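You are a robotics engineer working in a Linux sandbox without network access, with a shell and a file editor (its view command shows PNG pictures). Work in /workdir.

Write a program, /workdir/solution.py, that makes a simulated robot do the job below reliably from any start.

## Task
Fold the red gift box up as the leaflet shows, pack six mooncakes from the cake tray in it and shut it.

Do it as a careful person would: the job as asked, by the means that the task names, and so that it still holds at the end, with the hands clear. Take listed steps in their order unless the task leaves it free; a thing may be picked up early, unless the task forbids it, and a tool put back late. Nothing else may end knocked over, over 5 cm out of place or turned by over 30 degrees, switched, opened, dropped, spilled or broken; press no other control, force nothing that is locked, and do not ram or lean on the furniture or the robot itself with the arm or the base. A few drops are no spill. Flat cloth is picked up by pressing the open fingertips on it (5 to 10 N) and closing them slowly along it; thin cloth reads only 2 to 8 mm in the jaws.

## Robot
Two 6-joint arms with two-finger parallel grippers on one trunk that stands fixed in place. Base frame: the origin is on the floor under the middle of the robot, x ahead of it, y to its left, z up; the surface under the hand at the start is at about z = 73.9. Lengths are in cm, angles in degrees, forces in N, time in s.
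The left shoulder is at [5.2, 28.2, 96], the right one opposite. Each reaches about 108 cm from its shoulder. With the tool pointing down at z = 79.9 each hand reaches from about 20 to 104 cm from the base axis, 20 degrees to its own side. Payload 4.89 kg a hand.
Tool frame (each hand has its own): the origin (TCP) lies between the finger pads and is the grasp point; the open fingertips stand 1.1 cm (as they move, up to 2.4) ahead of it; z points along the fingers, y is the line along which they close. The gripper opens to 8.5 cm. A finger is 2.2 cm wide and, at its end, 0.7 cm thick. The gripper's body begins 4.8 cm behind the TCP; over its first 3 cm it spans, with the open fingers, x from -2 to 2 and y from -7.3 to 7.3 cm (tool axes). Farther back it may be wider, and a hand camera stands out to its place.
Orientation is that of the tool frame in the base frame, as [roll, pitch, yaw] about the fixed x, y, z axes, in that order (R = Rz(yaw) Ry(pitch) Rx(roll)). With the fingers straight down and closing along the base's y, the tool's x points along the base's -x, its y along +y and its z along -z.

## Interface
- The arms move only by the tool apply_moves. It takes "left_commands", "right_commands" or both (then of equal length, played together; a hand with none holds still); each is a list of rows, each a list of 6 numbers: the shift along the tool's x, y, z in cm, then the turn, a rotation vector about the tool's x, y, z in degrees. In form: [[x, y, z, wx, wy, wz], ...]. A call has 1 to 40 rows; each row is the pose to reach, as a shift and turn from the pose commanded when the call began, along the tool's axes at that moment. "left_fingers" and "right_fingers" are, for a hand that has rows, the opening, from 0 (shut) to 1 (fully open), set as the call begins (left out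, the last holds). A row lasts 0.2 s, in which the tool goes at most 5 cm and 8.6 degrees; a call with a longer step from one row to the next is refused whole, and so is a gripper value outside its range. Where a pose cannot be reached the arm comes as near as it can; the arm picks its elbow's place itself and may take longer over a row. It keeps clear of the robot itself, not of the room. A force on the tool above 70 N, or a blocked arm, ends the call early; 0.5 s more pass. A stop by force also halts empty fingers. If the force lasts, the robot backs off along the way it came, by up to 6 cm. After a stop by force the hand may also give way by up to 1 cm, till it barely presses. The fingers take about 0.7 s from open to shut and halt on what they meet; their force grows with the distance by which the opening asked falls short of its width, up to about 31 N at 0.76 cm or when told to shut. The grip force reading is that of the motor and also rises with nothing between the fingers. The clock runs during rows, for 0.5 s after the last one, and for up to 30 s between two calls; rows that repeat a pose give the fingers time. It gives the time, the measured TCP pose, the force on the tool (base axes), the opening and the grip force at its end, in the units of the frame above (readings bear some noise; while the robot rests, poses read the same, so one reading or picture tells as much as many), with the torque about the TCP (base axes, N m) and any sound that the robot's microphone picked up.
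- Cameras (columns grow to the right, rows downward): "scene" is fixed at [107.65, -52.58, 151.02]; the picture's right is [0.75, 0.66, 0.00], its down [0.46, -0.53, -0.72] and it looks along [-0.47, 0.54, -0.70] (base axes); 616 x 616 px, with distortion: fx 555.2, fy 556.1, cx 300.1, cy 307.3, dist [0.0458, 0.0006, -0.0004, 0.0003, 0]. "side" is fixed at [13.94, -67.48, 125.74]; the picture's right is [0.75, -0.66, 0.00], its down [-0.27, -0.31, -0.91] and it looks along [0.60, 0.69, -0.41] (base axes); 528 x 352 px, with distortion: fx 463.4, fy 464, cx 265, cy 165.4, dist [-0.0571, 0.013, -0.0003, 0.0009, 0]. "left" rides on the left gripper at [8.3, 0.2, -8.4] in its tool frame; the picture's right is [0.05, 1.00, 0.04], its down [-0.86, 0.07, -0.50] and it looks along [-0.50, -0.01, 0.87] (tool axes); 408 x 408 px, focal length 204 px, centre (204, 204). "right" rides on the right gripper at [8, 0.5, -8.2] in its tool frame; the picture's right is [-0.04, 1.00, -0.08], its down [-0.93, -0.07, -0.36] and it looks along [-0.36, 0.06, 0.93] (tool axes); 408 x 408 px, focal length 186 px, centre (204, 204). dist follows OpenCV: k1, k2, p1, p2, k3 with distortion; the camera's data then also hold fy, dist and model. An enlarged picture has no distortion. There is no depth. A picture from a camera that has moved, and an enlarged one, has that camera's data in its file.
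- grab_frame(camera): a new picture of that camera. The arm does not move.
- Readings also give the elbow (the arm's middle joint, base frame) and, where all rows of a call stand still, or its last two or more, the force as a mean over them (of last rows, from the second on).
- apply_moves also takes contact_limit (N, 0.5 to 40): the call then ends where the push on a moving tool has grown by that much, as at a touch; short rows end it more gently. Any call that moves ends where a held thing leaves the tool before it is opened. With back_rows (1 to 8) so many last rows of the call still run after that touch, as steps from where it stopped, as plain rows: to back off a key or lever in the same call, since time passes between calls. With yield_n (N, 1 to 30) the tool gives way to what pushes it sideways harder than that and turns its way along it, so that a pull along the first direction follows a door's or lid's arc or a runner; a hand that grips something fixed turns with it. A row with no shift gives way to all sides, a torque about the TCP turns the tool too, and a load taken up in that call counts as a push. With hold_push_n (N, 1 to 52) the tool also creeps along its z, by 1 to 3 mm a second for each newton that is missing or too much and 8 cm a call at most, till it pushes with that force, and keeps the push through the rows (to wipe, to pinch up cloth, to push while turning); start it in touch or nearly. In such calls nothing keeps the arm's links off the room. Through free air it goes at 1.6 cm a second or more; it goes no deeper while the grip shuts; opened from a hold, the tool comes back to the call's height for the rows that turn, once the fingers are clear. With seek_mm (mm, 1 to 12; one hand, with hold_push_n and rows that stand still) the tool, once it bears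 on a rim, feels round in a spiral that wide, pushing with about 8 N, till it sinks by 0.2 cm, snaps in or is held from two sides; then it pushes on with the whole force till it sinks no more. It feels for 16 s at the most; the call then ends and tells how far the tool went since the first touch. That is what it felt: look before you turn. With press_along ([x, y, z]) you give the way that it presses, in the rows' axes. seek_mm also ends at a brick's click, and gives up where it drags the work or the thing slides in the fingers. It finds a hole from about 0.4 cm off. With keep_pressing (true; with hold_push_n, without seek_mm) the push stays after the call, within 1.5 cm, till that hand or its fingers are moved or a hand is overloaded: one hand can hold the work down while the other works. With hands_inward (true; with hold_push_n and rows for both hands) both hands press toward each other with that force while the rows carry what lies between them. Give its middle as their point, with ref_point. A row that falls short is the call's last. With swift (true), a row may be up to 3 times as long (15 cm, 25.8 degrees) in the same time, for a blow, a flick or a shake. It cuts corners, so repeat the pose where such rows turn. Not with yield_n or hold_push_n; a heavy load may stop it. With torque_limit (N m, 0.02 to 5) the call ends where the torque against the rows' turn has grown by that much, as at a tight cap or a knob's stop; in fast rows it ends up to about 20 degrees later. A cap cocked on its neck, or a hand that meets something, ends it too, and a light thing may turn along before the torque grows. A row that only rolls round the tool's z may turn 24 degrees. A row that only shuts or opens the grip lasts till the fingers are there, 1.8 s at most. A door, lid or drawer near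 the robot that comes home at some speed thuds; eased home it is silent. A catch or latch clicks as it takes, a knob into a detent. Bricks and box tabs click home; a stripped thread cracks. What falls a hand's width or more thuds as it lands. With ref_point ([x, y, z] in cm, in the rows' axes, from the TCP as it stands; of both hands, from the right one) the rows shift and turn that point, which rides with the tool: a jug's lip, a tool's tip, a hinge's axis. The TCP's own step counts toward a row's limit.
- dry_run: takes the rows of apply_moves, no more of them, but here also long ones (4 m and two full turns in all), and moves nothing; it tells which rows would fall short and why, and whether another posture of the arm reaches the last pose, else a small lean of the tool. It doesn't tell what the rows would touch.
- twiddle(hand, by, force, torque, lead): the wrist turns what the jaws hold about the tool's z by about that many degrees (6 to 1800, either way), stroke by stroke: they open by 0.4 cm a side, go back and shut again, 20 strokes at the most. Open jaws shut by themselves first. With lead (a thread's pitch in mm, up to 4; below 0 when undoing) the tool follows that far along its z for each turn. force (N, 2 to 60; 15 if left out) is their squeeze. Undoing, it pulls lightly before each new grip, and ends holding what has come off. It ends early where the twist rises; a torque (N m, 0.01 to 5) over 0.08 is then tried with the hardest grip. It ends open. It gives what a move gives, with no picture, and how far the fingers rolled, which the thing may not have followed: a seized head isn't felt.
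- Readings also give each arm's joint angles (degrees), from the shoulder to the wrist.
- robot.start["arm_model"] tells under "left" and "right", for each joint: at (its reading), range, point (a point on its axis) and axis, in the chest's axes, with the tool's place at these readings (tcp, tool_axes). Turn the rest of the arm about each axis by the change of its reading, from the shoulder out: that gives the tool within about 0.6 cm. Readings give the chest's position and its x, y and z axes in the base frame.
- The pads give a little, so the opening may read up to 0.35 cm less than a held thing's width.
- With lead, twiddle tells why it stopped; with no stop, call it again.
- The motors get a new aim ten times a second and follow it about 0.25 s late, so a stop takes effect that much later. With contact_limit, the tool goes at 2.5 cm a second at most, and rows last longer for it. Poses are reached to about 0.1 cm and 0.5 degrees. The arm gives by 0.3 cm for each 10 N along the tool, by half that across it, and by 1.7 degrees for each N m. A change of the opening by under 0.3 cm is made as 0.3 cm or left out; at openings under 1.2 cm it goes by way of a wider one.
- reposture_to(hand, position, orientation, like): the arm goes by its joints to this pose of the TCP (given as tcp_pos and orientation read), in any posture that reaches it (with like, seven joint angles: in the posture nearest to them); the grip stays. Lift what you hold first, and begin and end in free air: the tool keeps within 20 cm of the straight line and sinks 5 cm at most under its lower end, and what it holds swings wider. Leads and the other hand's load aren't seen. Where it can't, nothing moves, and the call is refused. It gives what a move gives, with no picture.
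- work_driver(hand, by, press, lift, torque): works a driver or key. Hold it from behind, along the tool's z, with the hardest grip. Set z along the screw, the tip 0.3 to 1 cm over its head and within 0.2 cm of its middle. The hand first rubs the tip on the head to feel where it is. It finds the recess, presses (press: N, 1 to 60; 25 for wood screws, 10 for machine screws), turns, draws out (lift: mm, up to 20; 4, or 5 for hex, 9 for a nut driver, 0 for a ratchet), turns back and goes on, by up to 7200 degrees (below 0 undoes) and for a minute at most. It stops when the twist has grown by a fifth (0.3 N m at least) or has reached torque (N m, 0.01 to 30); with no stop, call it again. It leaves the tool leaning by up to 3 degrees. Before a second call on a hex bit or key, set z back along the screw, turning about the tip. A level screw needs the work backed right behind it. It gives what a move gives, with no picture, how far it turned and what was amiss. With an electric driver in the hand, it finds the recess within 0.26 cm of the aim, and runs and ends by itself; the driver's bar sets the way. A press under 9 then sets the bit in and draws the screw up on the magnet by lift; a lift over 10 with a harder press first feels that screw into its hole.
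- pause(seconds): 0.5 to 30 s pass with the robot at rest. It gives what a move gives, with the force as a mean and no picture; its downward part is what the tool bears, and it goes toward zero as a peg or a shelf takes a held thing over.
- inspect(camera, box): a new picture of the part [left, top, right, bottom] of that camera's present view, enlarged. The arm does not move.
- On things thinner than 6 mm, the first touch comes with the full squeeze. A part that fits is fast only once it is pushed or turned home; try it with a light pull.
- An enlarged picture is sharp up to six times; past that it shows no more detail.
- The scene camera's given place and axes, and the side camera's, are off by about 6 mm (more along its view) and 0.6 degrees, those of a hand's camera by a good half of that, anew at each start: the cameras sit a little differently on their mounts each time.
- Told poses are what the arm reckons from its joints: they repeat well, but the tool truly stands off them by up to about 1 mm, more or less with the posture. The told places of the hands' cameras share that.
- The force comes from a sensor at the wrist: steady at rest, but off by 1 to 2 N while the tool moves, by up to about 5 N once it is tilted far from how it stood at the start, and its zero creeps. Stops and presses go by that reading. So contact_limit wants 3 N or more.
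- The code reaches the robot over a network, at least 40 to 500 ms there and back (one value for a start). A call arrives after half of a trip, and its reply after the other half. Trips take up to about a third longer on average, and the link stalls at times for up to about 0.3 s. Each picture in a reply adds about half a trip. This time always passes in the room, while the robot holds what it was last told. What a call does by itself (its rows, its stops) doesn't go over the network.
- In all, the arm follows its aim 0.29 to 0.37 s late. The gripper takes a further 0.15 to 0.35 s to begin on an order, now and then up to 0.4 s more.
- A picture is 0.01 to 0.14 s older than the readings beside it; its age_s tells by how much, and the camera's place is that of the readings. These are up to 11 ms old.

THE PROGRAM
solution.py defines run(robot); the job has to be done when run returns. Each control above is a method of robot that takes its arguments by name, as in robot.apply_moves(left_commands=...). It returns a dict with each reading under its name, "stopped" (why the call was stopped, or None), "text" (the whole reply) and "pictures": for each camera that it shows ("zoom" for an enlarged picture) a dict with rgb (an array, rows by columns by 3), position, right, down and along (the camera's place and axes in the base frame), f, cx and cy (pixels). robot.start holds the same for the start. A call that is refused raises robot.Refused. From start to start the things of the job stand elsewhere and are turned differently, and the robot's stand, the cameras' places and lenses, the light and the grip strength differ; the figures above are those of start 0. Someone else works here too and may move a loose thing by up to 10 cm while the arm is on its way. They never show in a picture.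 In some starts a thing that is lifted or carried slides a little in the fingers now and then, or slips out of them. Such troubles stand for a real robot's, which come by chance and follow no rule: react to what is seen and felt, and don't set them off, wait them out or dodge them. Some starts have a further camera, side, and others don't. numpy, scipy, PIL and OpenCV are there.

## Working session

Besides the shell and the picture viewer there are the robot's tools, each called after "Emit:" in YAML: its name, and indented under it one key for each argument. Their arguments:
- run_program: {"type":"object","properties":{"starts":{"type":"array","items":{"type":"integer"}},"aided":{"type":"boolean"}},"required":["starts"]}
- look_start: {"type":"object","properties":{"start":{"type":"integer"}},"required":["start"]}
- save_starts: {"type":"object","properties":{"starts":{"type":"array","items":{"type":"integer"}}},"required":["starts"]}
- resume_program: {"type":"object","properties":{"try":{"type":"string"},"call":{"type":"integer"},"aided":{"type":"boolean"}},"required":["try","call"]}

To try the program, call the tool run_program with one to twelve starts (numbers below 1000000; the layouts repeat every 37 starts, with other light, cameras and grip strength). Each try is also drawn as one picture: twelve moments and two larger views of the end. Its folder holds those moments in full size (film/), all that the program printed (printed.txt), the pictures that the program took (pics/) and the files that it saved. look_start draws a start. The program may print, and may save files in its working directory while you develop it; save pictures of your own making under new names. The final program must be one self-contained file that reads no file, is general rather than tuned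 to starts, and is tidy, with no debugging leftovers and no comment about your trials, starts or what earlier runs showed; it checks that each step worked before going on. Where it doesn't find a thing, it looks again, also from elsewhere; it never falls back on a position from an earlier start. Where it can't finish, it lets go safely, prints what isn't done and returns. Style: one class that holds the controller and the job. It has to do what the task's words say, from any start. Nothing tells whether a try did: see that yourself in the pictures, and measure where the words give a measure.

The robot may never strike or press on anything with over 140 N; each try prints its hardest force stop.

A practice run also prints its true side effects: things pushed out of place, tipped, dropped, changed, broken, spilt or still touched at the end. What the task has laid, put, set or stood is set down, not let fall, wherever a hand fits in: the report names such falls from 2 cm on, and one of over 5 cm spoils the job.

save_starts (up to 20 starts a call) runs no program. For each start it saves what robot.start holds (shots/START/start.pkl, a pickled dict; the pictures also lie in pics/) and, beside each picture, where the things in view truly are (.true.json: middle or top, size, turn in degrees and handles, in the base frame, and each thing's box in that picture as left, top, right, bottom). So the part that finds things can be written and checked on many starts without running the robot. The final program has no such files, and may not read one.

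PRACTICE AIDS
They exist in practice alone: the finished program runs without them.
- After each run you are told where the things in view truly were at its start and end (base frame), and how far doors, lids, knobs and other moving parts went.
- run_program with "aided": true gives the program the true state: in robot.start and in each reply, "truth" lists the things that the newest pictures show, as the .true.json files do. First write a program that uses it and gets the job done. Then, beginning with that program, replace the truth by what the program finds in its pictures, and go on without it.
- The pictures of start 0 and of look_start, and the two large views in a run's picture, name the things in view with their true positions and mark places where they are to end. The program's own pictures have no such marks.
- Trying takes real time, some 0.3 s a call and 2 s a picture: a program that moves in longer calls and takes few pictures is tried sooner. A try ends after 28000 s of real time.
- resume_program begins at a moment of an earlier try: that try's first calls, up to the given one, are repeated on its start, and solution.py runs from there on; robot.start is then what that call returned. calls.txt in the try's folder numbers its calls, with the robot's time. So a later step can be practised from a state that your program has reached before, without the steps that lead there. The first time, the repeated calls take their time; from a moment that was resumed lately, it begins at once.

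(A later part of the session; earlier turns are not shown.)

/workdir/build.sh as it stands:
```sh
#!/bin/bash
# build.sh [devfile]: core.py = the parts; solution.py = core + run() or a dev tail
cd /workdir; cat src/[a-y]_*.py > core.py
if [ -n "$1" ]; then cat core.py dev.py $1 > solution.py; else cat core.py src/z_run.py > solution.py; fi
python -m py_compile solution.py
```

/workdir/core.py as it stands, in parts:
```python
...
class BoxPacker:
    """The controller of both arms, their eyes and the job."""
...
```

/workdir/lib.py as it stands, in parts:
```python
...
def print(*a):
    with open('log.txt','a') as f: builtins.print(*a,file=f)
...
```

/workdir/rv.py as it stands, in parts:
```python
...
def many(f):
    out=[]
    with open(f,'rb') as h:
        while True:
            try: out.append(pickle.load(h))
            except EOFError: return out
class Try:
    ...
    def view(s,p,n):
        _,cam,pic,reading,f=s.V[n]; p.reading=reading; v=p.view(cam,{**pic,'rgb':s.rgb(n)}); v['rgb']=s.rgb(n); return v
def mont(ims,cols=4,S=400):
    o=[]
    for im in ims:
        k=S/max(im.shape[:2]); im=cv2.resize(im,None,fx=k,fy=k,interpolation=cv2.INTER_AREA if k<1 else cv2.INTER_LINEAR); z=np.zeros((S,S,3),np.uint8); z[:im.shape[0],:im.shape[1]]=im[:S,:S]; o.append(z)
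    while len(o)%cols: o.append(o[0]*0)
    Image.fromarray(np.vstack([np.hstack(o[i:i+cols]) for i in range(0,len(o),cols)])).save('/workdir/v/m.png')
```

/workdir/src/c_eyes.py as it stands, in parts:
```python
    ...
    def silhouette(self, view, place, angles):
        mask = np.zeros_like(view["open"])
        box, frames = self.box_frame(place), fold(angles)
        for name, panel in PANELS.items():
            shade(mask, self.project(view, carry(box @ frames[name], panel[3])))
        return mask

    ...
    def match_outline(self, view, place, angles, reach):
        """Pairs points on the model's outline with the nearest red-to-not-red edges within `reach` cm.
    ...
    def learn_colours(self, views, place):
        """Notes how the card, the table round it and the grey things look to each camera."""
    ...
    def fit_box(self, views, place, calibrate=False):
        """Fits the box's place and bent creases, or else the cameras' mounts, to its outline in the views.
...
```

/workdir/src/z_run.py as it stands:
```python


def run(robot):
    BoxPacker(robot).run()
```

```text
truly, at the start (base frame, cm): red gift box middle [69.6, 20.9, 74.0], turned 1.0 degrees; mooncake middle [75.3, 0.9, 75.7], turned -111.0 degrees; red gift box inside top [69.6, 21.0, 74.1], turned 1.0 degrees; mooncake middle [78.0, -4.3, 75.7], turned 17.0 degrees; mooncake middle [75.0, -14.0, 75.6], turned 106.0 degrees; mooncake middle [72.5, -8.2, 75.7], turned -54.0 degrees; mooncake middle [82.5, -9.7, 75.6], turned 113.0 degrees; mooncake middle [69.4, -3.0, 75.7], turned -101.0 degrees; cake tray middle [75.6, -7.7, 74.5], turned 33.0 degrees; red gift box left side middle [57.4, 20.7, 74.0], turned to -0.0 degrees (shut 90.0, open 0.0); red gift box left front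 ear middle [57.6, 10.8, 74.0], turned to -0.0 degrees (shut 90.0, open 0.0); red gift box left back ear middle [57.3, 30.5, 74.0], turned to 0.0 degrees (shut 90.0, open 0.0); red gift box front wall middle [69.7, 11.1, 74.0], turned to -0.0 degrees (shut 90.0, open 0.0); red gift box wall top middle [69.8, 8.2, 74.0], turned to -0.0 degrees (shut 90.0, open 0.0); red gift box inner wall middle [69.8, 5.4, 74.0], turned to -0.0 degrees (shut 90.0, open 0.0); red gift box back wall middle [69.5, 30.7, 74.0], turned to -0.0 degrees (shut 90.0, open 0.0)
truly, at the end (base frame, cm): red gift box middle [63.5, 22.5, 74.0], turned 11.0 degrees; mooncake middle [68.6, 26.4, 75.4], turned -130.0 degrees; red gift box inside top [63.4, 22.6, 74.1], turned 11.0 degrees; mooncake middle [69.5, 20.9, 75.4], turned -105.0 degrees; mooncake middle [63.2, 25.1, 75.4], turned 13.0 degrees; mooncake middle [64.1, 19.8, 75.4], turned -57.0 degrees; mooncake middle [57.8, 24.1, 75.4], turned 109.0 degrees; mooncake middle [59.1, 18.9, 75.4], turned 104.0 degrees; red gift box left back ear middle [55.4, 28.0, 76.6], turned to 91.5 degrees (shut 90.0, open 0.0); red gift box back wall middle [62.1, 29.7, 76.6], turned to 87.8 degrees (shut 90.0, open 0.0); red gift box left lid wing middle [54.4, 20.9, 77.3], turned to 91.5 degrees (shut 90.0, open 0.0); red gift box left side middle [54.0, 20.7, 76.6], turned to 89.7 degrees (shut 90.0, open 0.0); red gift box right back ear middle [68.9, 30.6, 76.6], turned to 91.4 degrees (shut 90.0, open 0.0); red gift box lid middle [63.4, 23.0, 79.3], turned to 91.3 degrees (shut 90.0, open 0.0); cake tray middle [75.5, -7.6, 74.4], turned 33.0 degrees; red gift box right lid wing middle [72.5, 24.4, 77.3], turned to 91.3 degrees (shut 90.0,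 open 0.0)
truly, parts that move: red gift box left side turns from 90 (shut) to 0 (open) degrees: -0 at the start, -0 to 156.3 on the way, 89.7 at the end; red gift box left front ear turns from 90 (shut) to 0 (open) degrees: -0 at the start, -45.9 to 171.4 on the way, 89.6 at the end; red gift box left back ear turns from 90 (shut) to 0 (open) degrees: 0 at the start, -45.8 to 171.3 on the way, 91.5 at the end; red gift box front wall turns from 90 (shut) to 0 (open) degrees: -0 at the start, -0 to 90.5 on the way, 89.5 at the end; red gift box wall top turns from 90 (shut) to 0 (open) degrees: -0 at the start, -0 to 96.6 on the way, 93.6 at the end; red gift box inner wall turns from 90 (shut) to 0 (open) degrees: -0 at the start, -0 to 127.4 on the way, 85.6 at the end; red gift box back wall turns from 90 (shut) to 0 (open) degrees: -0 at the start, -0.2 to 90.5 on the way, 87.8 at the end; red gift box right side turns from 90 (shut) to 0 (open) degrees: 0 at the start, 0 to 154.4 on the way, 89.7 at the end
The box is folded, packed with six mooncakes and shut.

start 1011: the program ran to its end; ended at 971 s after 518 calls; force stops 0; side effects: none; picture: runs/052_start1011/film.png
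truly, at the start (base frame, cm): red gift box middle [75.9, 6.8, 74.3], turned -37.0 degrees; mooncake middle [75.3, -14.0, 76.0], turned -93.0 degrees; red gift box inside top [76.0, 6.9, 74.4], turned -37.0 degrees; mooncake middle [69.9, -18.5, 76.0], turned 143.0 degrees; mooncake middle [76.6, -22.0, 75.9], turned 101.0 degrees; mooncake middle [80.4, -27.9, 75.9], turned 27.0 degrees; mooncake middle [87.0, -22.6, 75.9], turned -157.0 degrees; mooncake middle [81.9, -18.0, 75.9], turned -141.0 degrees; red gift box left front ear middle [60.3, 6.3, 74.3], turned to -0.0 degrees (shut 90.0, open 0.0); cake tray middle [77.9, -20.3, 74.8], turned -140.0 degrees; red gift box left side middle [66.2, 14.2, 74.3], turned to -0.0 degrees (shut 90.0, open 0.0); red gift box front wall middle [70.0, -1.0, 74.3], turned to -0.0 degrees (shut 90.0, open 0.0); red gift box wall top middle [68.3, -3.3, 74.3], turned to -0.0 degrees (shut 90.0, open 0.0); red gift box left back ear middle [72.1, 21.9, 74.3], turned to 0.0 degrees (shut 90.0, open 0.0); red gift box inner wall middle [66.6, -5.5, 74.3], turned to -0.0 degrees (shut 90.0, open 0.0); red gift box back wall middle [81.9, 14.6, 74.3], turned to -0.0 degrees (shut 90.0, open 0.0)
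truly, at the end (base frame, cm): red gift box middle [72.7, 13.0, 74.3], turned -8.0 degrees; mooncake middle [78.6, 15.1, 75.6], turned -86.0 degrees; red gift box inside top [72.7, 13.1, 74.4], turned -8.0 degrees; mooncake middle [77.8, 9.5, 75.6], turned 148.0 degrees; mooncake middle [73.1, 15.5, 75.6], turned -133.0 degrees; mooncake middle [72.4, 10.2, 75.6], turned 109.0 degrees; mooncake middle [67.9, 16.4, 75.6], turned -150.0 degrees; mooncake middle [66.9, 10.9, 75.6], turned 34.0 degrees; red gift box left back ear middle [66.8, 20.7, 76.9], turned to 92.0 degrees (shut 90.0, open 0.0); cake tray middle [77.9, -20.3, 74.7], turned -140.0 degrees; red gift box left lid wing middle [63.6, 14.3, 77.8], turned to 91.2 degrees (shut 90.0, open 0.0); red gift box left side middle [63.2, 14.3, 76.9], turned to 89.3 degrees (shut 90.0, open 0.0); red gift box back wall middle [73.7, 20.3, 76.9], turned to 87.8 degrees (shut 90.0, open 0.0); red gift box left front ear middle [65.1, 7.0, 76.9], turned to 89.6 degrees (shut 90.0, open 0.0); red gift box lid middle [72.8, 13.6, 79.8], turned to 89.5 degrees (shut 90.0, open 0.0); red gift box wall top middle [71.8, 6.1, 79.5], turned to 90.1 degrees (shut 90.0, open 0.0)
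truly, parts that move: red gift box left front ear turns from 90 (shut) to 0 (open) degrees: -0 at the start, -48.5 to 171.8 on the way, 89.6 at the end; red gift box left side turns from 90 (shut) to 0 (open) degrees: -0 at the start, -0 to 157 on the way, 89.3 at the end; red gift box front wall turns from 90 (shut) to 0 (open) degrees: -0 at the start, -0 to 90.5 on the way, 89.5 at the end; red gift box wall top turns from 90 (shut) to 0 (open) degrees: -0 at the start, -0 to 100.6 on the way, 90.1 at the end; red gift box left back ear turns from 90 (shut) to 0 (open) degrees: 0 at the start, -48.4 to 170.5 on the way, 92 at the end; red gift box inner wall turns from 90 (shut) to 0 (open) degrees: -0 at the start, -0 to 106.7 on the way, 89.1 at the end; red gift box back wall turns from 90 (shut) to 0 (open) degrees: -0 at the start, -0.2 to 90.5 on the way, 87.8 at the end; red gift box right side turns from 90 (shut) to 0 (open) degrees: -0.1 at the start, -0.1 to 153.8 on the way, 89.3 at the end
The box is folded, packed with six mooncakes and shut.

start 1014: the program ran to its end; ended at 941 s after 512 calls; force stops 0; side effects: none; picture: runs/052_start1014/film.png
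truly, at the start (base frame, cm): red gift box middle [74.7, 8.1, 74.0], turned -12.0 degrees; mooncake middle [73.9, -26.9, 75.6], turned 175.0 degrees; red gift box inside top [74.7, 8.2, 74.1], turned -12.0 degrees; mooncake middle [83.4, -28.5, 75.6], turned -180.0 degrees; mooncake middle [79.4, -24.6, 75.6], turned -107.0 degrees; mooncake middle [76.3, -32.9, 75.6], turned 176.0 degrees; mooncake middle [70.3, -21.0, 75.6], turned 95.0 degrees; mooncake middle [77.9, -16.8, 75.6], turned 40.0 degrees; red gift box left side middle [62.7, 10.7, 74.0], turned to 0.0 degrees (shut 90.0, open 0.0); red gift box left front ear middle [60.7, 1.0, 74.0], turned to -0.0 degrees (shut 90.0, open 0.0); red gift box left back ear middle [64.9, 20.2, 74.0], turned to 0.0 degrees (shut 90.0, open 0.0); red gift box front wall middle [72.6, -1.5, 74.0], turned to -0.0 degrees (shut 90.0, open 0.0); red gift box wall top middle [71.9, -4.3, 74.0], turned to -0.0 degrees (shut 90.0, open 0.0); red gift box inner wall middle [71.3, -7.0, 74.0], turned to -0.0 degrees (shut 90.0, open 0.0); red gift box back wall middle [76.8, 17.7, 74.0], turned to -0.0 degrees (shut 90.0, open 0.0); red gift box left lid wing middle [67.9, 29.7, 74.0], turned to 0.0 degrees (shut 90.0, open 0.0)
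truly, at the end (base frame, cm): red gift box middle [71.0, 9.7, 74.0], turned -11.0 degrees; mooncake middle [76.8, 11.2, 75.4], turned 44.0 degrees; red gift box inside top [71.0, 9.8, 74.1], turned -11.0 degrees; mooncake middle [75.6, 6.2, 75.4], turned 99.0 degrees; mooncake middle [71.4, 12.2, 75.4], turned -72.0 degrees; mooncake middle [70.5, 7.1, 75.4], turned 178.0 degrees; mooncake middle [66.2, 13.4, 75.4], turned -176.0 degrees; mooncake middle [65.2, 8.1, 75.4], turned 179.0 degrees; red gift box left back ear middle [65.6, 17.8, 76.6], turned to 91.2 degrees (shut 90.0, open 0.0); cake tray middle [76.9, -24.5, 74.3], turned 25.0 degrees; red gift box left lid wing middle [62.0, 11.6, 77.5], turned to 91.4 degrees (shut 90.0, open 0.0); red gift box left side middle [61.5, 11.6, 76.6], turned to 89.1 degrees (shut 90.0, open 0.0); red gift box back wall middle [72.4, 16.9, 76.6], turned to 87.7 degrees (shut 90.0, open 0.0); red gift box left front ear middle [63.0, 4.2, 76.6], turned to 89.6 degrees (shut 90.0, open 0.0); red gift box wall top middle [69.6, 2.8, 79.2], turned to 85.4 degrees (shut 90.0, open 0.0); red gift box front wall middle [69.5, 2.6, 76.6], turned to 89.5 degrees (shut 90.0, open 0.0)
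truly, parts that move: red gift box left side turns from 90 (shut) to 0 (open) degrees: 0 at the start, 0 to 155.7 on the way, 89.1 at the end; red gift box left front ear turns from 90 (shut) to 0 (open) degrees: -0 at the start, -43.6 to 169.5 on the way, 89.6 at the end; red gift box left back ear turns from 90 (shut) to 0 (open) degrees: 0 at the start, -43.6 to 170.1 on the way, 91.2 at the end; red gift box front wall turns from 90 (shut) to 0 (open) degrees: -0 at the start, -0 to 90.5 on the way, 89.5 at the end; red gift box wall top turns from 90 (shut) to 0 (open) degrees: -0 at the start, -0 to 88.4 on the way, 85.4 at the end; red gift box inner wall turns from 90 (shut) to 0 (open) degrees: -0 at the start, -0 to 128 on the way, 93.8 at the end; red gift box back wall turns from 90 (shut) to 0 (open) degrees: -0 at the start, -0.1 to 90.5 on the way, 87.7 at the end; red gift box left lid wing turns from 90 (shut) to 0 (open) degrees: 0 at the start, 0 to 172 on the way, 91.4 at the end
The box is folded, packed with six mooncakes and shut.

start 1020: the program ran to its end; ended at 1101 s after 543 calls; force stops 0; side effects: none; picture: runs/052_start1020/film.png
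truly, at the start (base frame, cm): red gift box middle [77.7, 7.0, 74.9], turned -12.0 degrees; mooncake middle [76.0, -26.0, 76.7], turned -86.0 degrees; red gift box inside top [77.7, 7.1, 75.0], turned -12.0 degrees; mooncake middle [76.8, -10.2, 76.8], turned -152.0 degrees; mooncake middle [83.2, -24.0, 76.7], turned 30.0 degrees; mooncake middle [70.5, -14.0, 76.8], turned 17.0 degrees; mooncake middle [78.8, -18.8, 76.8], turned -83.0 degrees; mooncake middle [71.2, -20.6, 76.7], turned 16.0 degrees; red gift box left back ear middle [67.7, 19.0, 74.9], turned to 0.0 degrees (shut 90.0, open 0.0); red gift box left side middle [65.7, 9.5, 74.9], turned to -0.0 degrees (shut 90.0, open 0.0); red gift box left lid wing middle [70.6, 28.5, 74.9], turned to 0.0 degrees (shut 90.0, open 0.0); red gift box left front ear middle [63.8, -0.2, 74.9], turned to -0.0 degrees (shut 90.0, open 0.0); red gift box back wall middle [79.7, 16.6, 74.9], turned to -0.0 degrees (shut 90.0, open 0.0); red gift box lid middle [81.6, 25.9, 74.9], turned to 0.0 degrees (shut 90.0, open 0.0); cake tray middle [76.1, -19.0, 75.5], turned -158.0 degrees; red gift box front wall middle [75.7, -2.6, 74.9], turned to -0.0 degrees (shut 90.0, open 0.0)
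truly, at the end (base frame, cm): red gift box middle [73.3, 12.7, 74.9], turned -1.0 degrees; mooncake middle [78.6, 15.2, 76.4], turned -150.0 degrees; red gift box inside top [73.3, 12.8, 75.0], turned -1.0 degrees; mooncake middle [78.9, 10.0, 76.4], turned 16.0 degrees; mooncake middle [73.6, 15.3, 76.4], turned -84.0 degrees; mooncake middle [73.4, 10.0, 76.4], turned 16.0 degrees; mooncake middle [68.0, 15.4, 76.4], turned 29.0 degrees; mooncake middle [67.9, 10.1, 76.4], turned -87.0 degrees; cake tray middle [76.0, -18.8, 75.3], turned -158.0 degrees; red gift box left back ear middle [66.6, 19.6, 77.5], turned to 92.3 degrees (shut 90.0, open 0.0); red gift box back wall middle [73.4, 20.0, 77.5], turned to 87.8 degrees (shut 90.0, open 0.0); red gift box left lid wing middle [64.1, 13.0, 78.4], turned to 92.4 degrees (shut 90.0, open 0.0); red gift box left side middle [63.7, 12.8, 77.5], turned to 89.5 degrees (shut 90.0, open 0.0); red gift box left front ear middle [66.5, 5.8, 77.5], turned to 89.6 degrees (shut 90.0, open 0.0); red gift box lid middle [73.3, 13.2, 80.4], turned to 90.2 degrees (shut 90.0, open 0.0); red gift box wall top middle [73.2, 5.7, 80.1], turned to 89.6 degrees (shut 90.0, open 0.0)
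truly, parts that move: red gift box left back ear turns from 90 (shut) to 0 (open) degrees: 0 at the start, -53.1 to 170.8 on the way, 92.3 at the end; red gift box left side turns from 90 (shut) to 0 (open) degrees: -0 at the start, -0 to 158.3 on the way, 89.5 at the end; red gift box left lid wing turns from 90 (shut) to 0 (open) degrees: 0 at the start, -0.1 to 172 on the way, 92.4 at the end; red gift box left front ear turns from 90 (shut) to 0 (open) degrees: -0 at the start, -53.2 to 171.3 on the way, 89.6 at the end; red gift box back wall turns from 90 (shut) to 0 (open) degrees: -0 at the start, -0.2 to 90.5 on the way, 87.8 at the end; red gift box lid turns from 90 (shut) to 0 (open) degrees: 0 at the start, -0.6 to 90.2 on the way, 90.2 at the end; red gift box front wall turns from 90 (shut) to 0 (open) degrees: -0 at the start, -0 to 90.7 on the way, 89.5 at the end; red gift box right side turns from 90 (shut) to 0 (open) degrees: 0 at the start, 0 to 154.7 on the way, 89.3 at the end
The box is folded, packed with six mooncakes and shut.

start 1023: the program ran to its end; ended at 965 s after 512 calls; force stops 0; side effects: none; picture: runs/052_start1023/film.png
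truly, at the start (base frame, cm): red gift box middle [81.4, 49.2, 73.4], turned -17.0 degrees; mooncake middle [84.0, 10.7, 75.0], turned -85.0 degrees; red gift box inside top [81.4, 49.3, 73.5], turned -17.0 degrees; mooncake middle [77.0, 0.5, 75.0], turned 120.0 degrees; mooncake middle [89.5, -4.0, 75.0], turned 121.0 degrees; mooncake middle [79.3, -5.8, 75.0], turned -28.0 degrees; mooncake middle [76.2, 6.0, 75.0], turned -90.0 degrees; mooncake middle [85.6, 3.7, 75.0], turned -73.0 degrees; red gift box inner wall middle [76.8, 34.4, 73.4], turned to -0.0 degrees (shut 90.0, open 0.0); red gift box left front ear middle [66.8, 43.4, 73.4], turned to -0.0 degrees (shut 90.0, open 0.0); red gift box wall top middle [77.6, 37.1, 73.4], turned to -0.0 degrees (shut 90.0, open 0.0); red gift box front wall middle [78.5, 39.8, 73.4], turned to -0.0 degrees (shut 90.0, open 0.0); red gift box left side middle [69.7, 52.8, 73.4], turned to 0.0 degrees (shut 90.0, open 0.0); red gift box right front ear middle [90.1, 36.1, 73.4], turned to -0.0 degrees (shut 90.0, open 0.0); red gift box right side middle [93.1, 45.5, 73.4], turned to 0.0 degrees (shut 90.0, open 0.0); red gift box left back ear middle [72.7, 62.1, 73.4], turned to 0.0 degrees (shut 90.0, open 0.0)
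truly, at the end (base frame, cm): red gift box middle [75.7, 27.9, 73.4], turned 11.0 degrees; mooncake middle [80.7, 31.8, 74.8], turned 177.0 degrees; red gift box inside top [75.7, 28.0, 73.5], turned 11.0 degrees; mooncake middle [81.7, 26.2, 74.8], turned -89.0 degrees; mooncake middle [75.3, 30.5, 74.8], turned -95.0 degrees; mooncake middle [76.3, 25.1, 74.8], turned -77.0 degrees; mooncake middle [70.0, 29.5, 74.8], turned 115.0 degrees; mooncake middle [70.9, 24.1, 74.8], turned -32.0 degrees; red gift box left back ear middle [67.7, 33.3, 75.9], turned to 91.9 degrees (shut 90.0, open 0.0); red gift box back wall middle [74.3, 35.0, 76.0], turned to 87.7 degrees (shut 90.0, open 0.0); red gift box left lid wing middle [66.7, 26.2, 77.0], turned to 91.0 degrees (shut 90.0, open 0.0); red gift box right back ear middle [81.1, 35.9, 76.0], turned to 91.6 degrees (shut 90.0, open 0.0); red gift box left side middle [66.3, 26.0, 76.0], turned to 90.1 degrees (shut 90.0, open 0.0); red gift box lid middle [75.6, 28.4, 79.0], turned to 88.9 degrees (shut 90.0, open 0.0); cake tray middle [82.4, 1.3, 73.8], turned -160.0 degrees; red gift box right lid wing middle [84.7, 29.7, 77.0], turned to 91.4 degrees (shut 90.0, open 0.0)
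truly, parts that move: red gift box inner wall turns from 90 (shut) to 0 (open) degrees: -0 at the start, -0 to 106.1 on the way, 87.9 at the end; red gift box left front ear turns from 90 (shut) to 0 (open) degrees: -0 at the start, -42.7 to 170.3 on the way, 89.6 at the end; red gift box wall top turns from 90 (shut) to 0 (open) degrees: -0 at the start, -0 to 102.3 on the way, 91.3 at the end; red gift box front wall turns from 90 (shut) to 0 (open) degrees: -0 at the start, -0 to 90.5 on the way, 89.5 at the end; red gift box left side turns from 90 (shut) to 0 (open) degrees: 0 at the start, 0 to 155.5 on the way, 90.1 at the end; red gift box right front ear turns from 90 (shut) to 0 (open) degrees: -0 at the start, -37.2 to 171.5 on the way, 89.6 at the end; red gift box right side turns from 90 (shut) to 0 (open) degrees: 0 at the start, 0 to 154.1 on the way, 89.4 at the end; red gift box left back ear turns from 90 (shut) to 0 (open) degrees: 0 at the start, -42.7 to 172 on the way, 91.9 at the end
The box is folded, packed with six mooncakes and shut.

start 1028: the program ran to its end; ended at 1076 s after 557 calls; force stops 0; side effects: none; picture: runs/052_start1028/film.png
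truly, at the start (base frame, cm): red gift box middle [67.2, 44.7, 73.5], turned 38.0 degrees; mooncake middle [74.7, 11.2, 75.0], turned -91.0 degrees; red gift box inside top [67.1, 44.8, 73.6], turned 38.0 degrees; mooncake middle [83.5, 14.4, 75.0], turned -66.0 degrees; mooncake middle [79.7, 7.8, 75.0], turned -173.0 degrees; mooncake middle [79.2, 19.7, 75.0], turned 131.0 degrees; mooncake middle [91.9, 9.2, 75.0], turned 136.0 degrees; mooncake middle [86.7, 5.0, 75.0], turned 99.0 degrees; red gift box front wall middle [73.2, 37.0, 73.5], turned to -0.0 degrees (shut 90.0, open 0.0); red gift box wall top middle [75.0, 34.8, 73.5], turned to -0.0 degrees (shut 90.0, open 0.0); red gift box inner wall middle [76.7, 32.6, 73.5], turned to -0.0 degrees (shut 90.0, open 0.0); red gift box left side middle [57.6, 37.2, 73.5], turned to 0.0 degrees (shut 90.0, open 0.0); red gift box right side middle [76.8, 52.3, 73.5], turned to -0.0 degrees (shut 90.0, open 0.0); red gift box back wall middle [61.1, 52.4, 73.5], turned to -0.0 degrees (shut 90.0, open 0.0); red gift box left front ear middle [63.7, 29.4, 73.5], turned to -0.0 degrees (shut 90.0, open 0.0); red gift box right front ear middle [82.9, 44.5, 73.5], turned to -0.0 degrees (shut 90.0, open 0.0)
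truly, at the end (base frame, cm): red gift box middle [67.3, 30.7, 73.5], turned 21.0 degrees; mooncake middle [71.5, 35.4, 74.9], turned 142.0 degrees; red gift box inside top [67.3, 30.8, 73.6], turned 21.0 degrees; mooncake middle [73.3, 30.2, 74.9], turned 137.0 degrees; mooncake middle [66.3, 33.2, 74.9], turned -40.0 degrees; mooncake middle [68.3, 28.1, 74.9], turned -60.0 degrees; mooncake middle [61.2, 31.4, 74.9], turned -167.0 degrees; mooncake middle [63.2, 26.1, 74.9], turned 105.0 degrees; red gift box left back ear middle [58.5, 34.7, 76.0], turned to 92.0 degrees (shut 90.0, open 0.0); red gift box back wall middle [64.7, 37.5, 76.1], turned to 87.8 degrees (shut 90.0, open 0.0); red gift box right back ear middle [71.3, 39.5, 76.1], turned to 91.9 degrees (shut 90.0, open 0.0); red gift box lid middle [67.1, 31.2, 78.8], turned to 90.8 degrees (shut 90.0, open 0.0); red gift box left lid wing middle [58.6, 27.5, 76.8], turned to 91.3 degrees (shut 90.0, open 0.0); red gift box left side middle [58.3, 27.2, 76.1], turned to 89.7 degrees (shut 90.0, open 0.0); red gift box right lid wing middle [75.8, 34.1, 76.8], turned to 91.4 degrees (shut 90.0, open 0.0); red gift box right side middle [76.3, 34.1, 76.1], turned to 89.5 degrees (shut 90.0, open 0.0)
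truly, parts that move: red gift box front wall turns from 90 (shut) to 0 (open) degrees: -0 at the start, -0 to 90.5 on the way, 89.5 at the end; red gift box wall top turns from 90 (shut) to 0 (open) degrees: -0 at the start, -0 to 101.5 on the way, 91.5 at the end; red gift box inner wall turns from 90 (shut) to 0 (open) degrees: -0 at the start, -0 to 106 on the way, 87.7 at the end; red gift box left side turns from 90 (shut) to 0 (open) degrees: 0 at the start, 0 to 158 on the way, 89.7 at the end; red gift box right side turns from 90 (shut) to 0 (open) degrees: -0 at the start, -0 to 155.8 on the way, 89.5 at the end; red gift box back wall turns from 90 (shut) to 0 (open) degrees: -0 at the start, -0.3 to 90.5 on the way, 87.8 at the end; red gift box left front ear turns from 90 (shut) to 0 (open) degrees: -0 at the start, -52 to 172 on the way, 89.6 at the end; red gift box right front ear turns from 90 (shut) to 0 (open) degrees: -0 at the start, -43.7 to 171.2 on the way, 89.6 at the end
The box is folded, packed with six mooncakes and shut.
```

View /workdir/runs/052_start35/film.png

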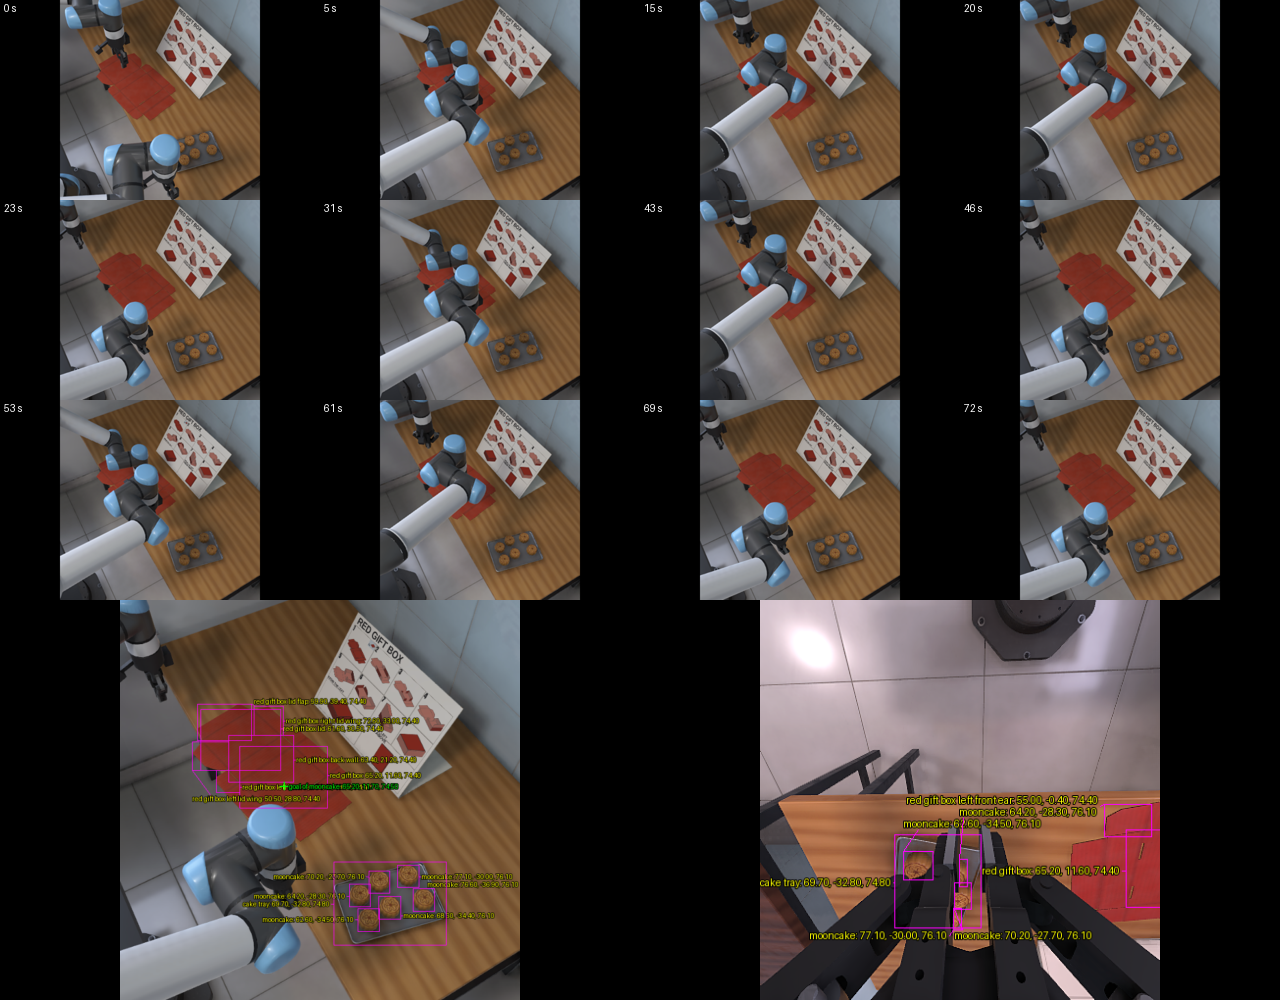

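```bash
cd /workdir && ls runs/052_start35 runs/052_start35/pics | head -90; cat runs/052_start35/calls.txt | cut -c1-200 | head -30; cat rv.py; cat dev.py full.py
```

```text
runs/052_start35:
calls.txt
film
film.png
pics
printed.txt
solution.py

runs/052_start35/pics:
000_left.json
000_left.png
000_right.json
000_right.png
000_scene.json
000_scene.png
000_side.json
000_side.png
008_left.json
008_left.png
009_right.json
009_right.png
012_left.json
012_left.png
013_right.json
013_right.png
015_left.json
015_left.png
016_right.json
016_right.png
017_scene.json
017_scene.png
019_scene.json
019_scene.png
026_left.json
026_left.png
027_right.json
027_right.png
030_left.json
030_left.png
031_right.json
031_right.png
033_left.json
033_left.png
034_right.json
034_right.png
035_scene.json
035_scene.png
037_scene.json
037_scene.png
044_left.json
044_left.png
045_right.json
045_right.png
048_left.json
048_left.png
049_right.json
049_right.png
051_left.json
051_left.png
052_right.json
052_right.png
053_scene.json
053_scene.png
055_scene.json
055_scene.png
1 5.0 s apply_moves
2 7.8 s apply_moves
3 9.0 s apply_moves
4 10.1 s apply_moves
5 12.4 s apply_moves
6 12.4 s grab_frame
7 12.5 s grab_frame
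8 15.5 s apply_moves
9 15.5 s grab_frame
10 15.6 s grab_frame
11 19.9 s apply_moves
12 20.0 s grab_frame
13 20.1 s grab_frame
14 20.1 s grab_frame
15 23.1 s apply_moves
16 23.1 s grab_frame
17 27.7 s apply_moves
18 30.5 s apply_moves
19 31.8 s apply_moves
20 32.9 s apply_moves
21 35.1 s apply_moves
22 35.2 s grab_frame
23 35.3 s grab_frame
24 38.2 s apply_moves
25 38.3 s grab_frame
26 38.4 s grab_frame
27 42.7 s apply_moves
28 42.7 s grab_frame
29 42.8 s grab_frame
30 42.9 s grab_frame
# rebuilds the program's state and views from a try's folder
import sys,glob,pickle,os; sys.path.insert(0,'/workdir')
from core import *
from PIL import Image
np.set_printoptions(precision=2,suppress=True,linewidth=200)
def many(f):
    out=[]
    with open(f,'rb') as h:
        while True:
            try: out.append(pickle.load(h))
            except EOFError: return out
class Try:
    def __init__(s,run):
        s.d='/workdir/runs/'+run; V=[v for v in many(s.d+'/views.pkl')]
        fs=sorted((f for f in glob.glob(s.d+'/pics/*.png')),key=lambda f:int(os.path.basename(f).split('_')[0]))
        V=[v for v in V if v[0]>0]; fs=fs[len(fs)-len(V):]
        s.V={v[0]:(*v,f) for v,f in zip(V,fs)}
        s.cks=sorted(int(f.split('ck_')[1][:-4]) for f in glob.glob(s.d+'/ck_*'))
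    def state(s,n):
        n=max([c for c in s.cks if c<=n] or s.cks[:1]); p=BoxPacker.__new__(BoxPacker); p.__dict__.update(pickle.load(open(f'{s.d}/ck_{n}.pkl','rb')))
        p.room,p.overviews=pickle.load(open(s.d+'/room.pkl','rb')); p.ways={}; p.setbacks=0; p.packer=getattr(p,'packer','right'); return p
    def rgb(s,n): return np.array(Image.open(s.V[n][4]).convert('RGB'))
    def view(s,p,n):
        _,cam,pic,reading,f=s.V[n]; p.reading=reading; v=p.view(cam,{**pic,'rgb':s.rgb(n)}); v['rgb']=s.rgb(n); return v
def mont(ims,cols=4,S=400):
    o=[]
    for im in ims:
        k=S/max(im.shape[:2]); im=cv2.resize(im,None,fx=k,fy=k,interpolation=cv2.INTER_AREA if k<1 else cv2.INTER_LINEAR); z=np.zeros((S,S,3),np.uint8); z[:im.shape[0],:im.shape[1]]=im[:S,:S]; o.append(z)
    while len(o)%cols: o.append(o[0]*0)
    Image.fromarray(np.vstack([np.hstack(o[i:i+cols]) for i in range(0,len(o),cols)])).save('/workdir/v/m.png')


import pickle, time, builtins, traceback
from PIL import Image
np.set_printoptions(precision=2, suppress=True, linewidth=220)
def log(*a):
    with open('log.txt', 'a') as f: builtins.print(*a, file=f)
def ab(name): return ''.join(w[0] for w in name.split()) + ('g' if name.endswith('wing') else '')
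class Count:
    def __init__(s, r): s._r = r; s.n = 0; s.start = r.start; s.Refused = r.Refused; s.truth = {}; s.cakes = []; s.pics = []
    def __getattr__(s, k):
        f = getattr(s._r, k)
        def g(**kw):
            s.n += 1; r = f(**kw)
            if r.get('stopped'): log('   STOP', s.n, r['stopped'][:130])
            if 'heard' in r.get('text', ''): log('   ', s.n, [l for l in r['text'].split('\n') if 'heard' in l][0][:80])
            if k == 'apply_moves': s.truth = {}
            tr = r.get('truth') if r.get('pictures') else None
            if tr:
                tr = tr['things'] if isinstance(tr, dict) else tr
                s.cakes = [t for t in tr if t['name'] == 'mooncake']
                s.truth.update({t['name'].replace('red gift box ', '').replace('left', 'near').replace('right', 'far').replace('lid ', ''): t for t in tr})
            return r
        return g
class Dev(BoxPacker):
    verbose = True
    def ck(s, name):
        log('==', name, 'call', s.robot.n, 't', s.reading.get('t'))
        pickle.dump({k: v for k, v in s.__dict__.items() if k not in ('robot', 'ways', 'room', 'overviews', 'survey')}, open(f'ck_{s.robot.n}.pkl', 'wb'))
    @classmethod
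    def resume(cls, robot, run, n):
        s = cls.__new__(cls); s.__dict__.update(pickle.load(open(f'/workdir/runs/{run}/ck_{n}.pkl', 'rb')))
        s.room, s.overviews = pickle.load(open(f'/workdir/runs/{run}/room.pkl', 'rb')); s.keep_room()
        s.robot = Count(robot); s.robot.n = n; s.ways = {}; s.clicks = s.setbacks = 0; s.packer = getattr(s, 'packer', 'right'); s.survey = lambda: None
        return s
    def keep_room(s):
        pickle.dump(((s.room[0], s.room[1].astype(np.float32)), {'scene': {**s.overviews['scene'], 'tones': None}}), open('room.pkl', 'wb'))
    def view(s, camera, picture):
        v = super().view(camera, picture); v['n'] = s.robot.n
        with open('views.pkl', 'ab') as f: pickle.dump((s.robot.n, camera, {k: x for k, x in picture.items() if k != 'rgb'}, {k: x for k, x in s.reading.items() if k[:4] in ('left', 'righ')}), f)
        return v
    def chart_table(s, views):
        super().chart_table(views); s.keep_room(); log('chart', round(s.table, 2), s.table_edge, s.tray, s.mount_error)
    def choose(s, stages):
        s.ck('choose'); name, parts = super().choose(stages)
        log('  ', name, [(p.hand[0], attitude_of(p.poses[0]).round().tolist()) for p in parts], s.rate([parts], [s.place])[1]); return name, parts
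    def slide(s, place, parts):
        log('   slide', s.place, '->', place, parts.hand, parts.opening, s.under_tray()); super().slide(place, parts)
    def fit_box(s, views, place, calibrate=False):
        r = super().fit_box(views, place, calibrate); s.counts = r[3]
        if calibrate: log('   calib', r[0], r[3].tolist())
        return r
    def recognise(s, views, place, creases=()):
        before = dict(s.angles)
        ok = super().recognise(views, place, creases); T = s.robot.truth; extra = ''
        with open('looks.pkl', 'ab') as f: pickle.dump(([v['n'] for v in views], place, before, set(s.bent), list(creases), T), f)
        if 'red gift box' in T:
            b = T['red gift box']; extra = f"err {s.place - [*b['centre'][:2], b['yaw']]}"
        ang = ' '.join(f"{ab(k)}={s.angles[k]:.0f}" + (f"/{T[k]['now']:.0f}" if k in T else '') for k in PANELS if k in s.bent)
        log('   look' if ok else '   LOOK FAILED', s.robot.n, s.place, extra, ' '.join(f'{a}/{b}' for a, b in s.counts), ang); return ok
    def move(s, paths=None, jaws=None, **k):
        ok = super().move(paths, jaws, **k)
        who = [f.name for f in traceback.extract_stack() if f.name not in ('move', 'work', 'stroke')][-1]
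        I = np.linalg.inv(s.box_frame()) if s.place is not None else np.eye(4)
        line = f"      m {s.robot.n} {who} " + ' '.join(f"{h[0]}{carry(I @ s.measured(h), 2.4 * Z).round(1)} F{(I[:3, :3] @ s.force(h)).round(0)} w{s.width(h)}/{s.squeeze(h)}" for h in HANDS)
        with open('moves.txt', 'a') as f: builtins.print(re.sub(r' +', ' ', line), file=f)
        for h in HANDS:
            g = gap(s.aim[h], s.measured(h))
            if g[0] > 1.5 + (who in ('slide', 'roll_front')) or g[1] > 4 or np.linalg.norm(s.force(h)) > 35 + 15 * (who in ('slide', 'roll_front')): log('   OFF', s.robot.n, who, h, np.round(g, 1), s.force(h))
        return ok
    def spot_cakes(s, views, *a):
        r = super().spot_cakes(views, *a); log('   spot', s.robot.n, len(r)); return r
    def measure_cakes(s, views, cakes, resize=False):
        r = super().measure_cakes(views, cakes, resize)
        if s.robot.cakes:
            tc = np.array([c['centre'][:2] for c in s.robot.cakes]); m = np.array(r)[:, :2]
            log('   cakes', (m - tc[cdist(m, tc).argmin(1)]).round(2).tolist(), s.cake_size, s.robot.cakes[0]['size'])
        elif resize: log('   size', s.cake_size)
        return r
    def lay_cake(s, slot, lean):
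        log('   grip', s.packer, s.width(s.packer), s.squeeze(s.packer), 'lean', lean); ok = super().lay_cake(slot, lean)
        if not ok: log('   SLIP')
        return ok
    def pick_cake(s, slot):
        r = super().pick_cake(slot)
        if r is None: log('   SLIP? cake gone', s.robot.n)
        return r
    def count_cakes(s):
        super().count_cakes(); log('   count: empty', len(s.slots), 'astray', s.cakes)
    def let_go(s):
        log('   TROUBLE', s.robot.n, traceback.format_exc().strip().split('\n')[-1]); super().let_go()
    def tell(s, tag, cam='scene', names=('front wall', 'wall top', 'inner wall', 'near side', 'far side', 'near front ear', 'far front ear')):
        I = np.linalg.inv(s.box_frame()); F = {h: (I[:3, :3] @ s.force(h)).round(0) for h in HANDS}
        snd = 'CLICK' if 'click' in s.reading.get('text', '') else ''
        s.robot.grab_frame(camera=cam); T = s.robot.truth
        log(tag, *[f"{ab(k)}={T[k]['now']:.0f}" for k in names if k in T], F['right'], s.width('right'), s.squeeze('right'), snd)
def run(robot):
    Dev(Count(robot)).run()
```

```bash
cd /workdir && ./build.sh full.py && echo built
```

```text
built
```

Emit:
run_program:
  starts: [35]
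  aided: true

```text
start 35: the program ran to its end; ended at 72 s after 50 calls; force stops 0; side effects: none; picture: runs/053_start35/film.png
truly, at the start (base frame, cm): red gift box middle [65.2, 11.6, 74.4], turned 11.0 degrees; mooncake middle [62.6, -34.5, 76.1], turned 122.0 degrees; red gift box inside top [65.2, 11.7, 74.5], turned 11.0 degrees; mooncake middle [70.2, -27.7, 76.1], turned -34.0 degrees; mooncake middle [68.6, -34.4, 76.1], turned 129.0 degrees; mooncake middle [64.2, -28.3, 76.1], turned 158.0 degrees; mooncake middle [76.6, -36.9, 76.1], turned 50.0 degrees; mooncake middle [77.1, -30.0, 76.1], turned -57.0 degrees; red gift box left side middle [53.2, 9.3, 74.4], turned to 0.0 degrees (shut 90.0, open 0.0); red gift box left back ear middle [51.4, 18.9, 74.4], turned to 0.0 degrees (shut 90.0, open 0.0); red gift box left front ear middle [55.0, -0.4, 74.4], turned to -0.0 degrees (shut 90.0, open 0.0); red gift box back wall middle [63.4, 21.2, 74.4], turned to -0.0 degrees (shut 90.0, open 0.0); red gift box front wall middle [67.0, 1.9, 74.4], turned to -0.0 degrees (shut 90.0, open 0.0); red gift box wall top middle [67.5, -0.9, 74.4], turned to -0.0 degrees (shut 90.0, open 0.0); red gift box left lid wing middle [50.5, 28.8, 74.4], turned to 0.0 degrees (shut 90.0, open 0.0); red gift box inner wall middle [68.0, -3.6, 74.4], turned to -0.0 degrees (shut 90.0, open 0.0)
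truly, at the end (base frame, cm): red gift box middle [65.2, 11.6, 74.4], turned 11.0 degrees; mooncake middle [62.6, -34.5, 76.1], turned 122.0 degrees; red gift box inside top [65.1, 11.7, 74.5], turned 11.0 degrees; mooncake middle [70.2, -27.7, 76.1], turned -34.0 degrees; mooncake middle [68.6, -34.4, 76.1], turned 129.0 degrees; mooncake middle [64.2, -28.3, 76.1], turned 158.0 degrees; mooncake middle [76.6, -36.9, 76.1], turned 50.0 degrees; mooncake middle [77.1, -30.0, 76.1], turned -57.0 degrees; red gift box left lid wing middle [50.5, 28.8, 74.4], turned to 0.0 degrees (shut 90.0, open 0.0); red gift box lid flap middle [59.9, 39.4, 74.4], turned to 0.0 degrees (shut 90.0, open 0.0); red gift box lid middle [61.6, 30.5, 74.4], turned to 0.0 degrees (shut 90.0, open 0.0); red gift box left back ear middle [51.4, 18.9, 74.4], turned to 0.0 degrees (shut 90.0, open 0.0); cake tray middle [69.7, -32.8, 74.8], turned -104.0 degrees; red gift box left front ear middle [55.0, -0.4, 74.4], turned to 0.0 degrees (shut 90.0, open 0.0); red gift box back wall middle [63.3, 21.2, 74.4], turned to -0.0 degrees (shut 90.0, open 0.0); red gift box right lid wing middle [72.6, 33.0, 74.4], turned to 0.0 degrees (shut 90.0, open 0.0)
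truly, parts that move: red gift box left side turns from 90 (shut) to 0 (open) degrees: 0 at the start, 0 to 0 on the way, 0 at the end; red gift box left back ear turns from 90 (shut) to 0 (open) degrees: 0 at the start, 0 to 0 on the way, 0 at the end; red gift box left front ear turns from 90 (shut) to 0 (open) degrees: -0 at the start, -0 to -0 on the way, 0 at the end; red gift box back wall turns from 90 (shut) to 0 (open) degrees: -0 at the start, -0 to -0 on the way, -0 at the end; red gift box front wall turns from 90 (shut) to 0 (open) degrees: -0 at the start, -0 to -0 on the way, 0 at the end; red gift box wall top turns from 90 (shut) to 0 (open) degrees: -0 at the start, -0 to -0 on the way, -0 at the end; red gift box left lid wing turns from 90 (shut) to 0 (open) degrees: 0 at the start, 0 to 0 on the way, 0 at the end; red gift box inner wall turns from 90 (shut) to 0 (open) degrees: -0 at the start, -0 to -0 on the way, -0 at the end
Not done, as the flat box is not to be found. Still to fold: near side, far side, near front ear, far front ear, near back ear, far back ear, front wall, inner wall, near wing, far wing, flap, back wall, lid. Cakes still to pack: 6.
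```

```bash
cd /workdir && ./build.sh && cat runs/053_start35/log.txt; grep -h calib runs/05[01]*/log.txt | awk 'NR%2==0' | cut -c1-170
```

```text
   calib [65.52 11.44 10.82] [[173, 188], [47, 47], [205, 208], [180, 207]]
   STOP 2 stopped in row 10 (left hand): the force on the tool changed by as much as was asked; the commanded pose now lies on the row's lin
   calib [65.22 11.51 10.67] [[102, 104], [56, 60], [119, 120], [138, 139], [158, 160], [97, 97], [32, 52], [168, 177]]
   calib [65.37 11.22 10.68] [[159, 161], [97, 97], [168, 177]]
   STOP 18 stopped in row 12 (left hand): the force on the tool changed by as much as was asked; the commanded pose now lies on the row's lin
   calib [65.22 11.51 10.7 ] [[103, 104], [56, 58], [116, 117], [137, 137], [159, 161], [95, 95], [34, 61], [168, 177]]
   calib [65.38 11.22 10.69] [[161, 162], [95, 95], [168, 177]]
   STOP 34 stopped in row 12 (left hand): the force on the tool changed by as much as was asked; the commanded pose now lies on the row's lin
   calib [65.24 11.51 10.66] [[104, 106], [56, 58], [117, 119], [134, 137], [160, 163], [97, 97], [36, 61], [168, 177]]
   TROUBLE 48 RuntimeError: the flat box is not to be found
   calib [77.    1.7  22.14] [[118, 123], [69, 77], [164, 165], [146, 147], [154, 155], [116, 118], [31, 34]]
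   calib [ 77.73   6.96 -11.56] [[103, 106], [71, 73], [135, 139], [109, 118], [152, 156], [101, 110], [177, 192]]
   calib [66.23 22.6  13.28] [[102, 105], [78, 89], [116, 116], [134, 135], [146, 149], [128, 131], [145, 156]]
   calib [ 74.03  32.46 -17.52] [[88, 91], [107, 110], [113, 115], [118, 120], [158, 159], [126, 126], [210, 210]]
   calib [ 81.39  49.06 -17.44] [[93, 96], [41, 48], [118, 121], [48, 55], [159, 159], [65, 65], [202, 207]]
   calib [62.99 25.11 17.1 ] [[136, 137], [81, 91], [194, 195], [144, 144], [154, 157], [132, 133], [188, 190]]
   calib [66.83 17.98 12.92] [[102, 107], [63, 66], [120, 121], [135, 138], [146, 150], [105, 105], [183, 188]]
   calib [ 78.54  28.32 -10.55] [[107, 109], [65, 66], [126, 135], [118, 122], [158, 160], [109, 111], [205, 208]]
   calib [ 82.35  -2.02 -11.6 ] [[98, 99], [59, 61], [119, 120], [127, 128], [153, 155], [93, 93], [199, 199]]
   calib [67.31 44.72 38.28] [[92, 97], [51, 57], [136, 139], [137, 144], [147, 151], [103, 103], [68, 78]]
   calib [80.06  4.59 -7.08] [[109, 122], [89, 93], [130, 133], [125, 130], [161, 164], [132, 133], [116, 117]]
   calib [78.52 27.03 30.05] [[106, 110], [46, 49], [147, 148], [145, 146], [147, 149], [117, 125], [167, 169]]
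   calib [84.26 27.59 30.44] [[147, 152], [53, 57], [200, 202], [147, 148], [152, 153], [118, 122], [205, 205], [72, 74]]
   calib [80.25 32.69 56.25] [[60, 60], [62, 65], [141, 141], [151, 161], [143, 151], [93, 97], [172, 173], [141, 141]]
   calib [66.94 36.04 38.2 ] [[96, 100], [71, 79], [146, 149], [151, 158], [146, 155], [125, 128], [148, 149], [22, 27]]
   calib [ 77.8    7.03 -11.54] [[125, 140], [59, 60], [146, 159], [99, 112], [154, 160], [84, 94], [90, 93], [150, 159]]
   calib [66.24 22.57 13.11] [[120, 121], [68, 69], [144, 145], [142, 144], [152, 154], [116, 120], [183, 188], [51, 51]]
   calib [ 81.41  49.21 -17.13] [[79, 81], [48, 56], [110, 111], [49, 54], [155, 156], [73, 73], [205, 205], [205, 205]]
   calib [66.86 17.97 13.05] [[102, 107], [61, 65], [116, 118], [140, 141], [146, 147], [105, 105], [207, 207], [207, 207]]
   calib [ 78.4   28.36 -10.41] [[84, 85], [56, 62], [105, 106], [129, 130], [154, 154], [103, 103], [137, 144], [210, 211]]
   calib [67.13 44.75 38.26] [[103, 106], [43, 44], [149, 150], [135, 138], [151, 154], [99, 99], [193, 193], [47, 50]]
   calib [78.55 26.88 29.98] [[105, 113], [50, 51], [173, 175], [141, 143], [152, 153], [107, 111], [80, 84], [147, 151]]
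```

```bash
cd /workdir && cat > t35.py <<'EOF'
from rv import *
T=Try.__new__(Try); d='/workdir/runs/053_start35'; V=many(d+'/views.pkl')
fs=sorted(glob.glob(d+'/pics/*.png'),key=lambda f:int(os.path.basename(f).split('_')[0]))
V0=[v for v in V if v[0]==0]; V1=[v for v in V if v[0]>0]; fs1=fs[len(fs)-len(V1):]
rgb=lambda f:np.array(Image.open(f).convert('RGB'))
class R: pass
r=R(); r.start={**V0[0][3],'pictures':{v[1]:{**v[2],'rgb':rgb(f'{d}/pics/000_{v[1]}.png')} for v in V0}}
p=BoxPacker(r); p.table=74.33
views=[]
for v,f in list(zip(V1,fs1))[:8]:
    p.reading=v[3]; w=p.view(v[1],{**v[2],'rgb':rgb(f)}); w['rgb']=rgb(f); views.append(w)
p.place=np.array([65.5,11.4,10.8]); p.learn_colours(views,p.place)
place,_,err,counts=p.fit_box(views,p.place,True); p.mount_error=err; print(place,counts.tolist(),p.card_red,p.warm_level)
ims=[]
for w in views[6:]:
    S=3; im=cv2.resize(w['rgb'],None,fx=S,fy=S); op=cv2.resize(w['open'],None,fx=S,fy=S)
    cv2.drawContours(im,cv2.findContours(1-op,cv2.RETR_LIST,cv2.CHAIN_APPROX_NONE)[0],-1,(0,255,255),1)
    m=cv2.resize(p.silhouette(w,place,p.angles),None,fx=S,fy=S); cv2.drawContours(im,cv2.findContours(m,cv2.RETR_LIST,cv2.CHAIN_APPROX_NONE)[0],-1,(255,255,255),1)
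    o,fl,e,n,sc,k=p.match_outline(w,place,p.angles,0.4)
    for q in e: cv2.circle(im,tuple(int(x) for x in (q+.5)*S),3,(0,255,0),-1)
    ims.append(im[350:1250,250:1200])
mont(ims,2,760)
EOF
python t35.py
```

```text
[65.22 11.51 10.67] [[102, 104], [56, 60], [119, 120], [138, 139], [158, 160], [97, 97], [32, 52], [168, 177]] {'scene': (np.float32(0.15064551), np.float32(0.41266593)), 'left': (np.float32(0.20158082), np.float32(0.4683589)), 'right': (np.float32(0.19384094), np.float32(0.484833))} {'scene': np.float32(0.37310138), 'left': np.float32(0.33478898), 'right': np.float32(0.36750966)}
```

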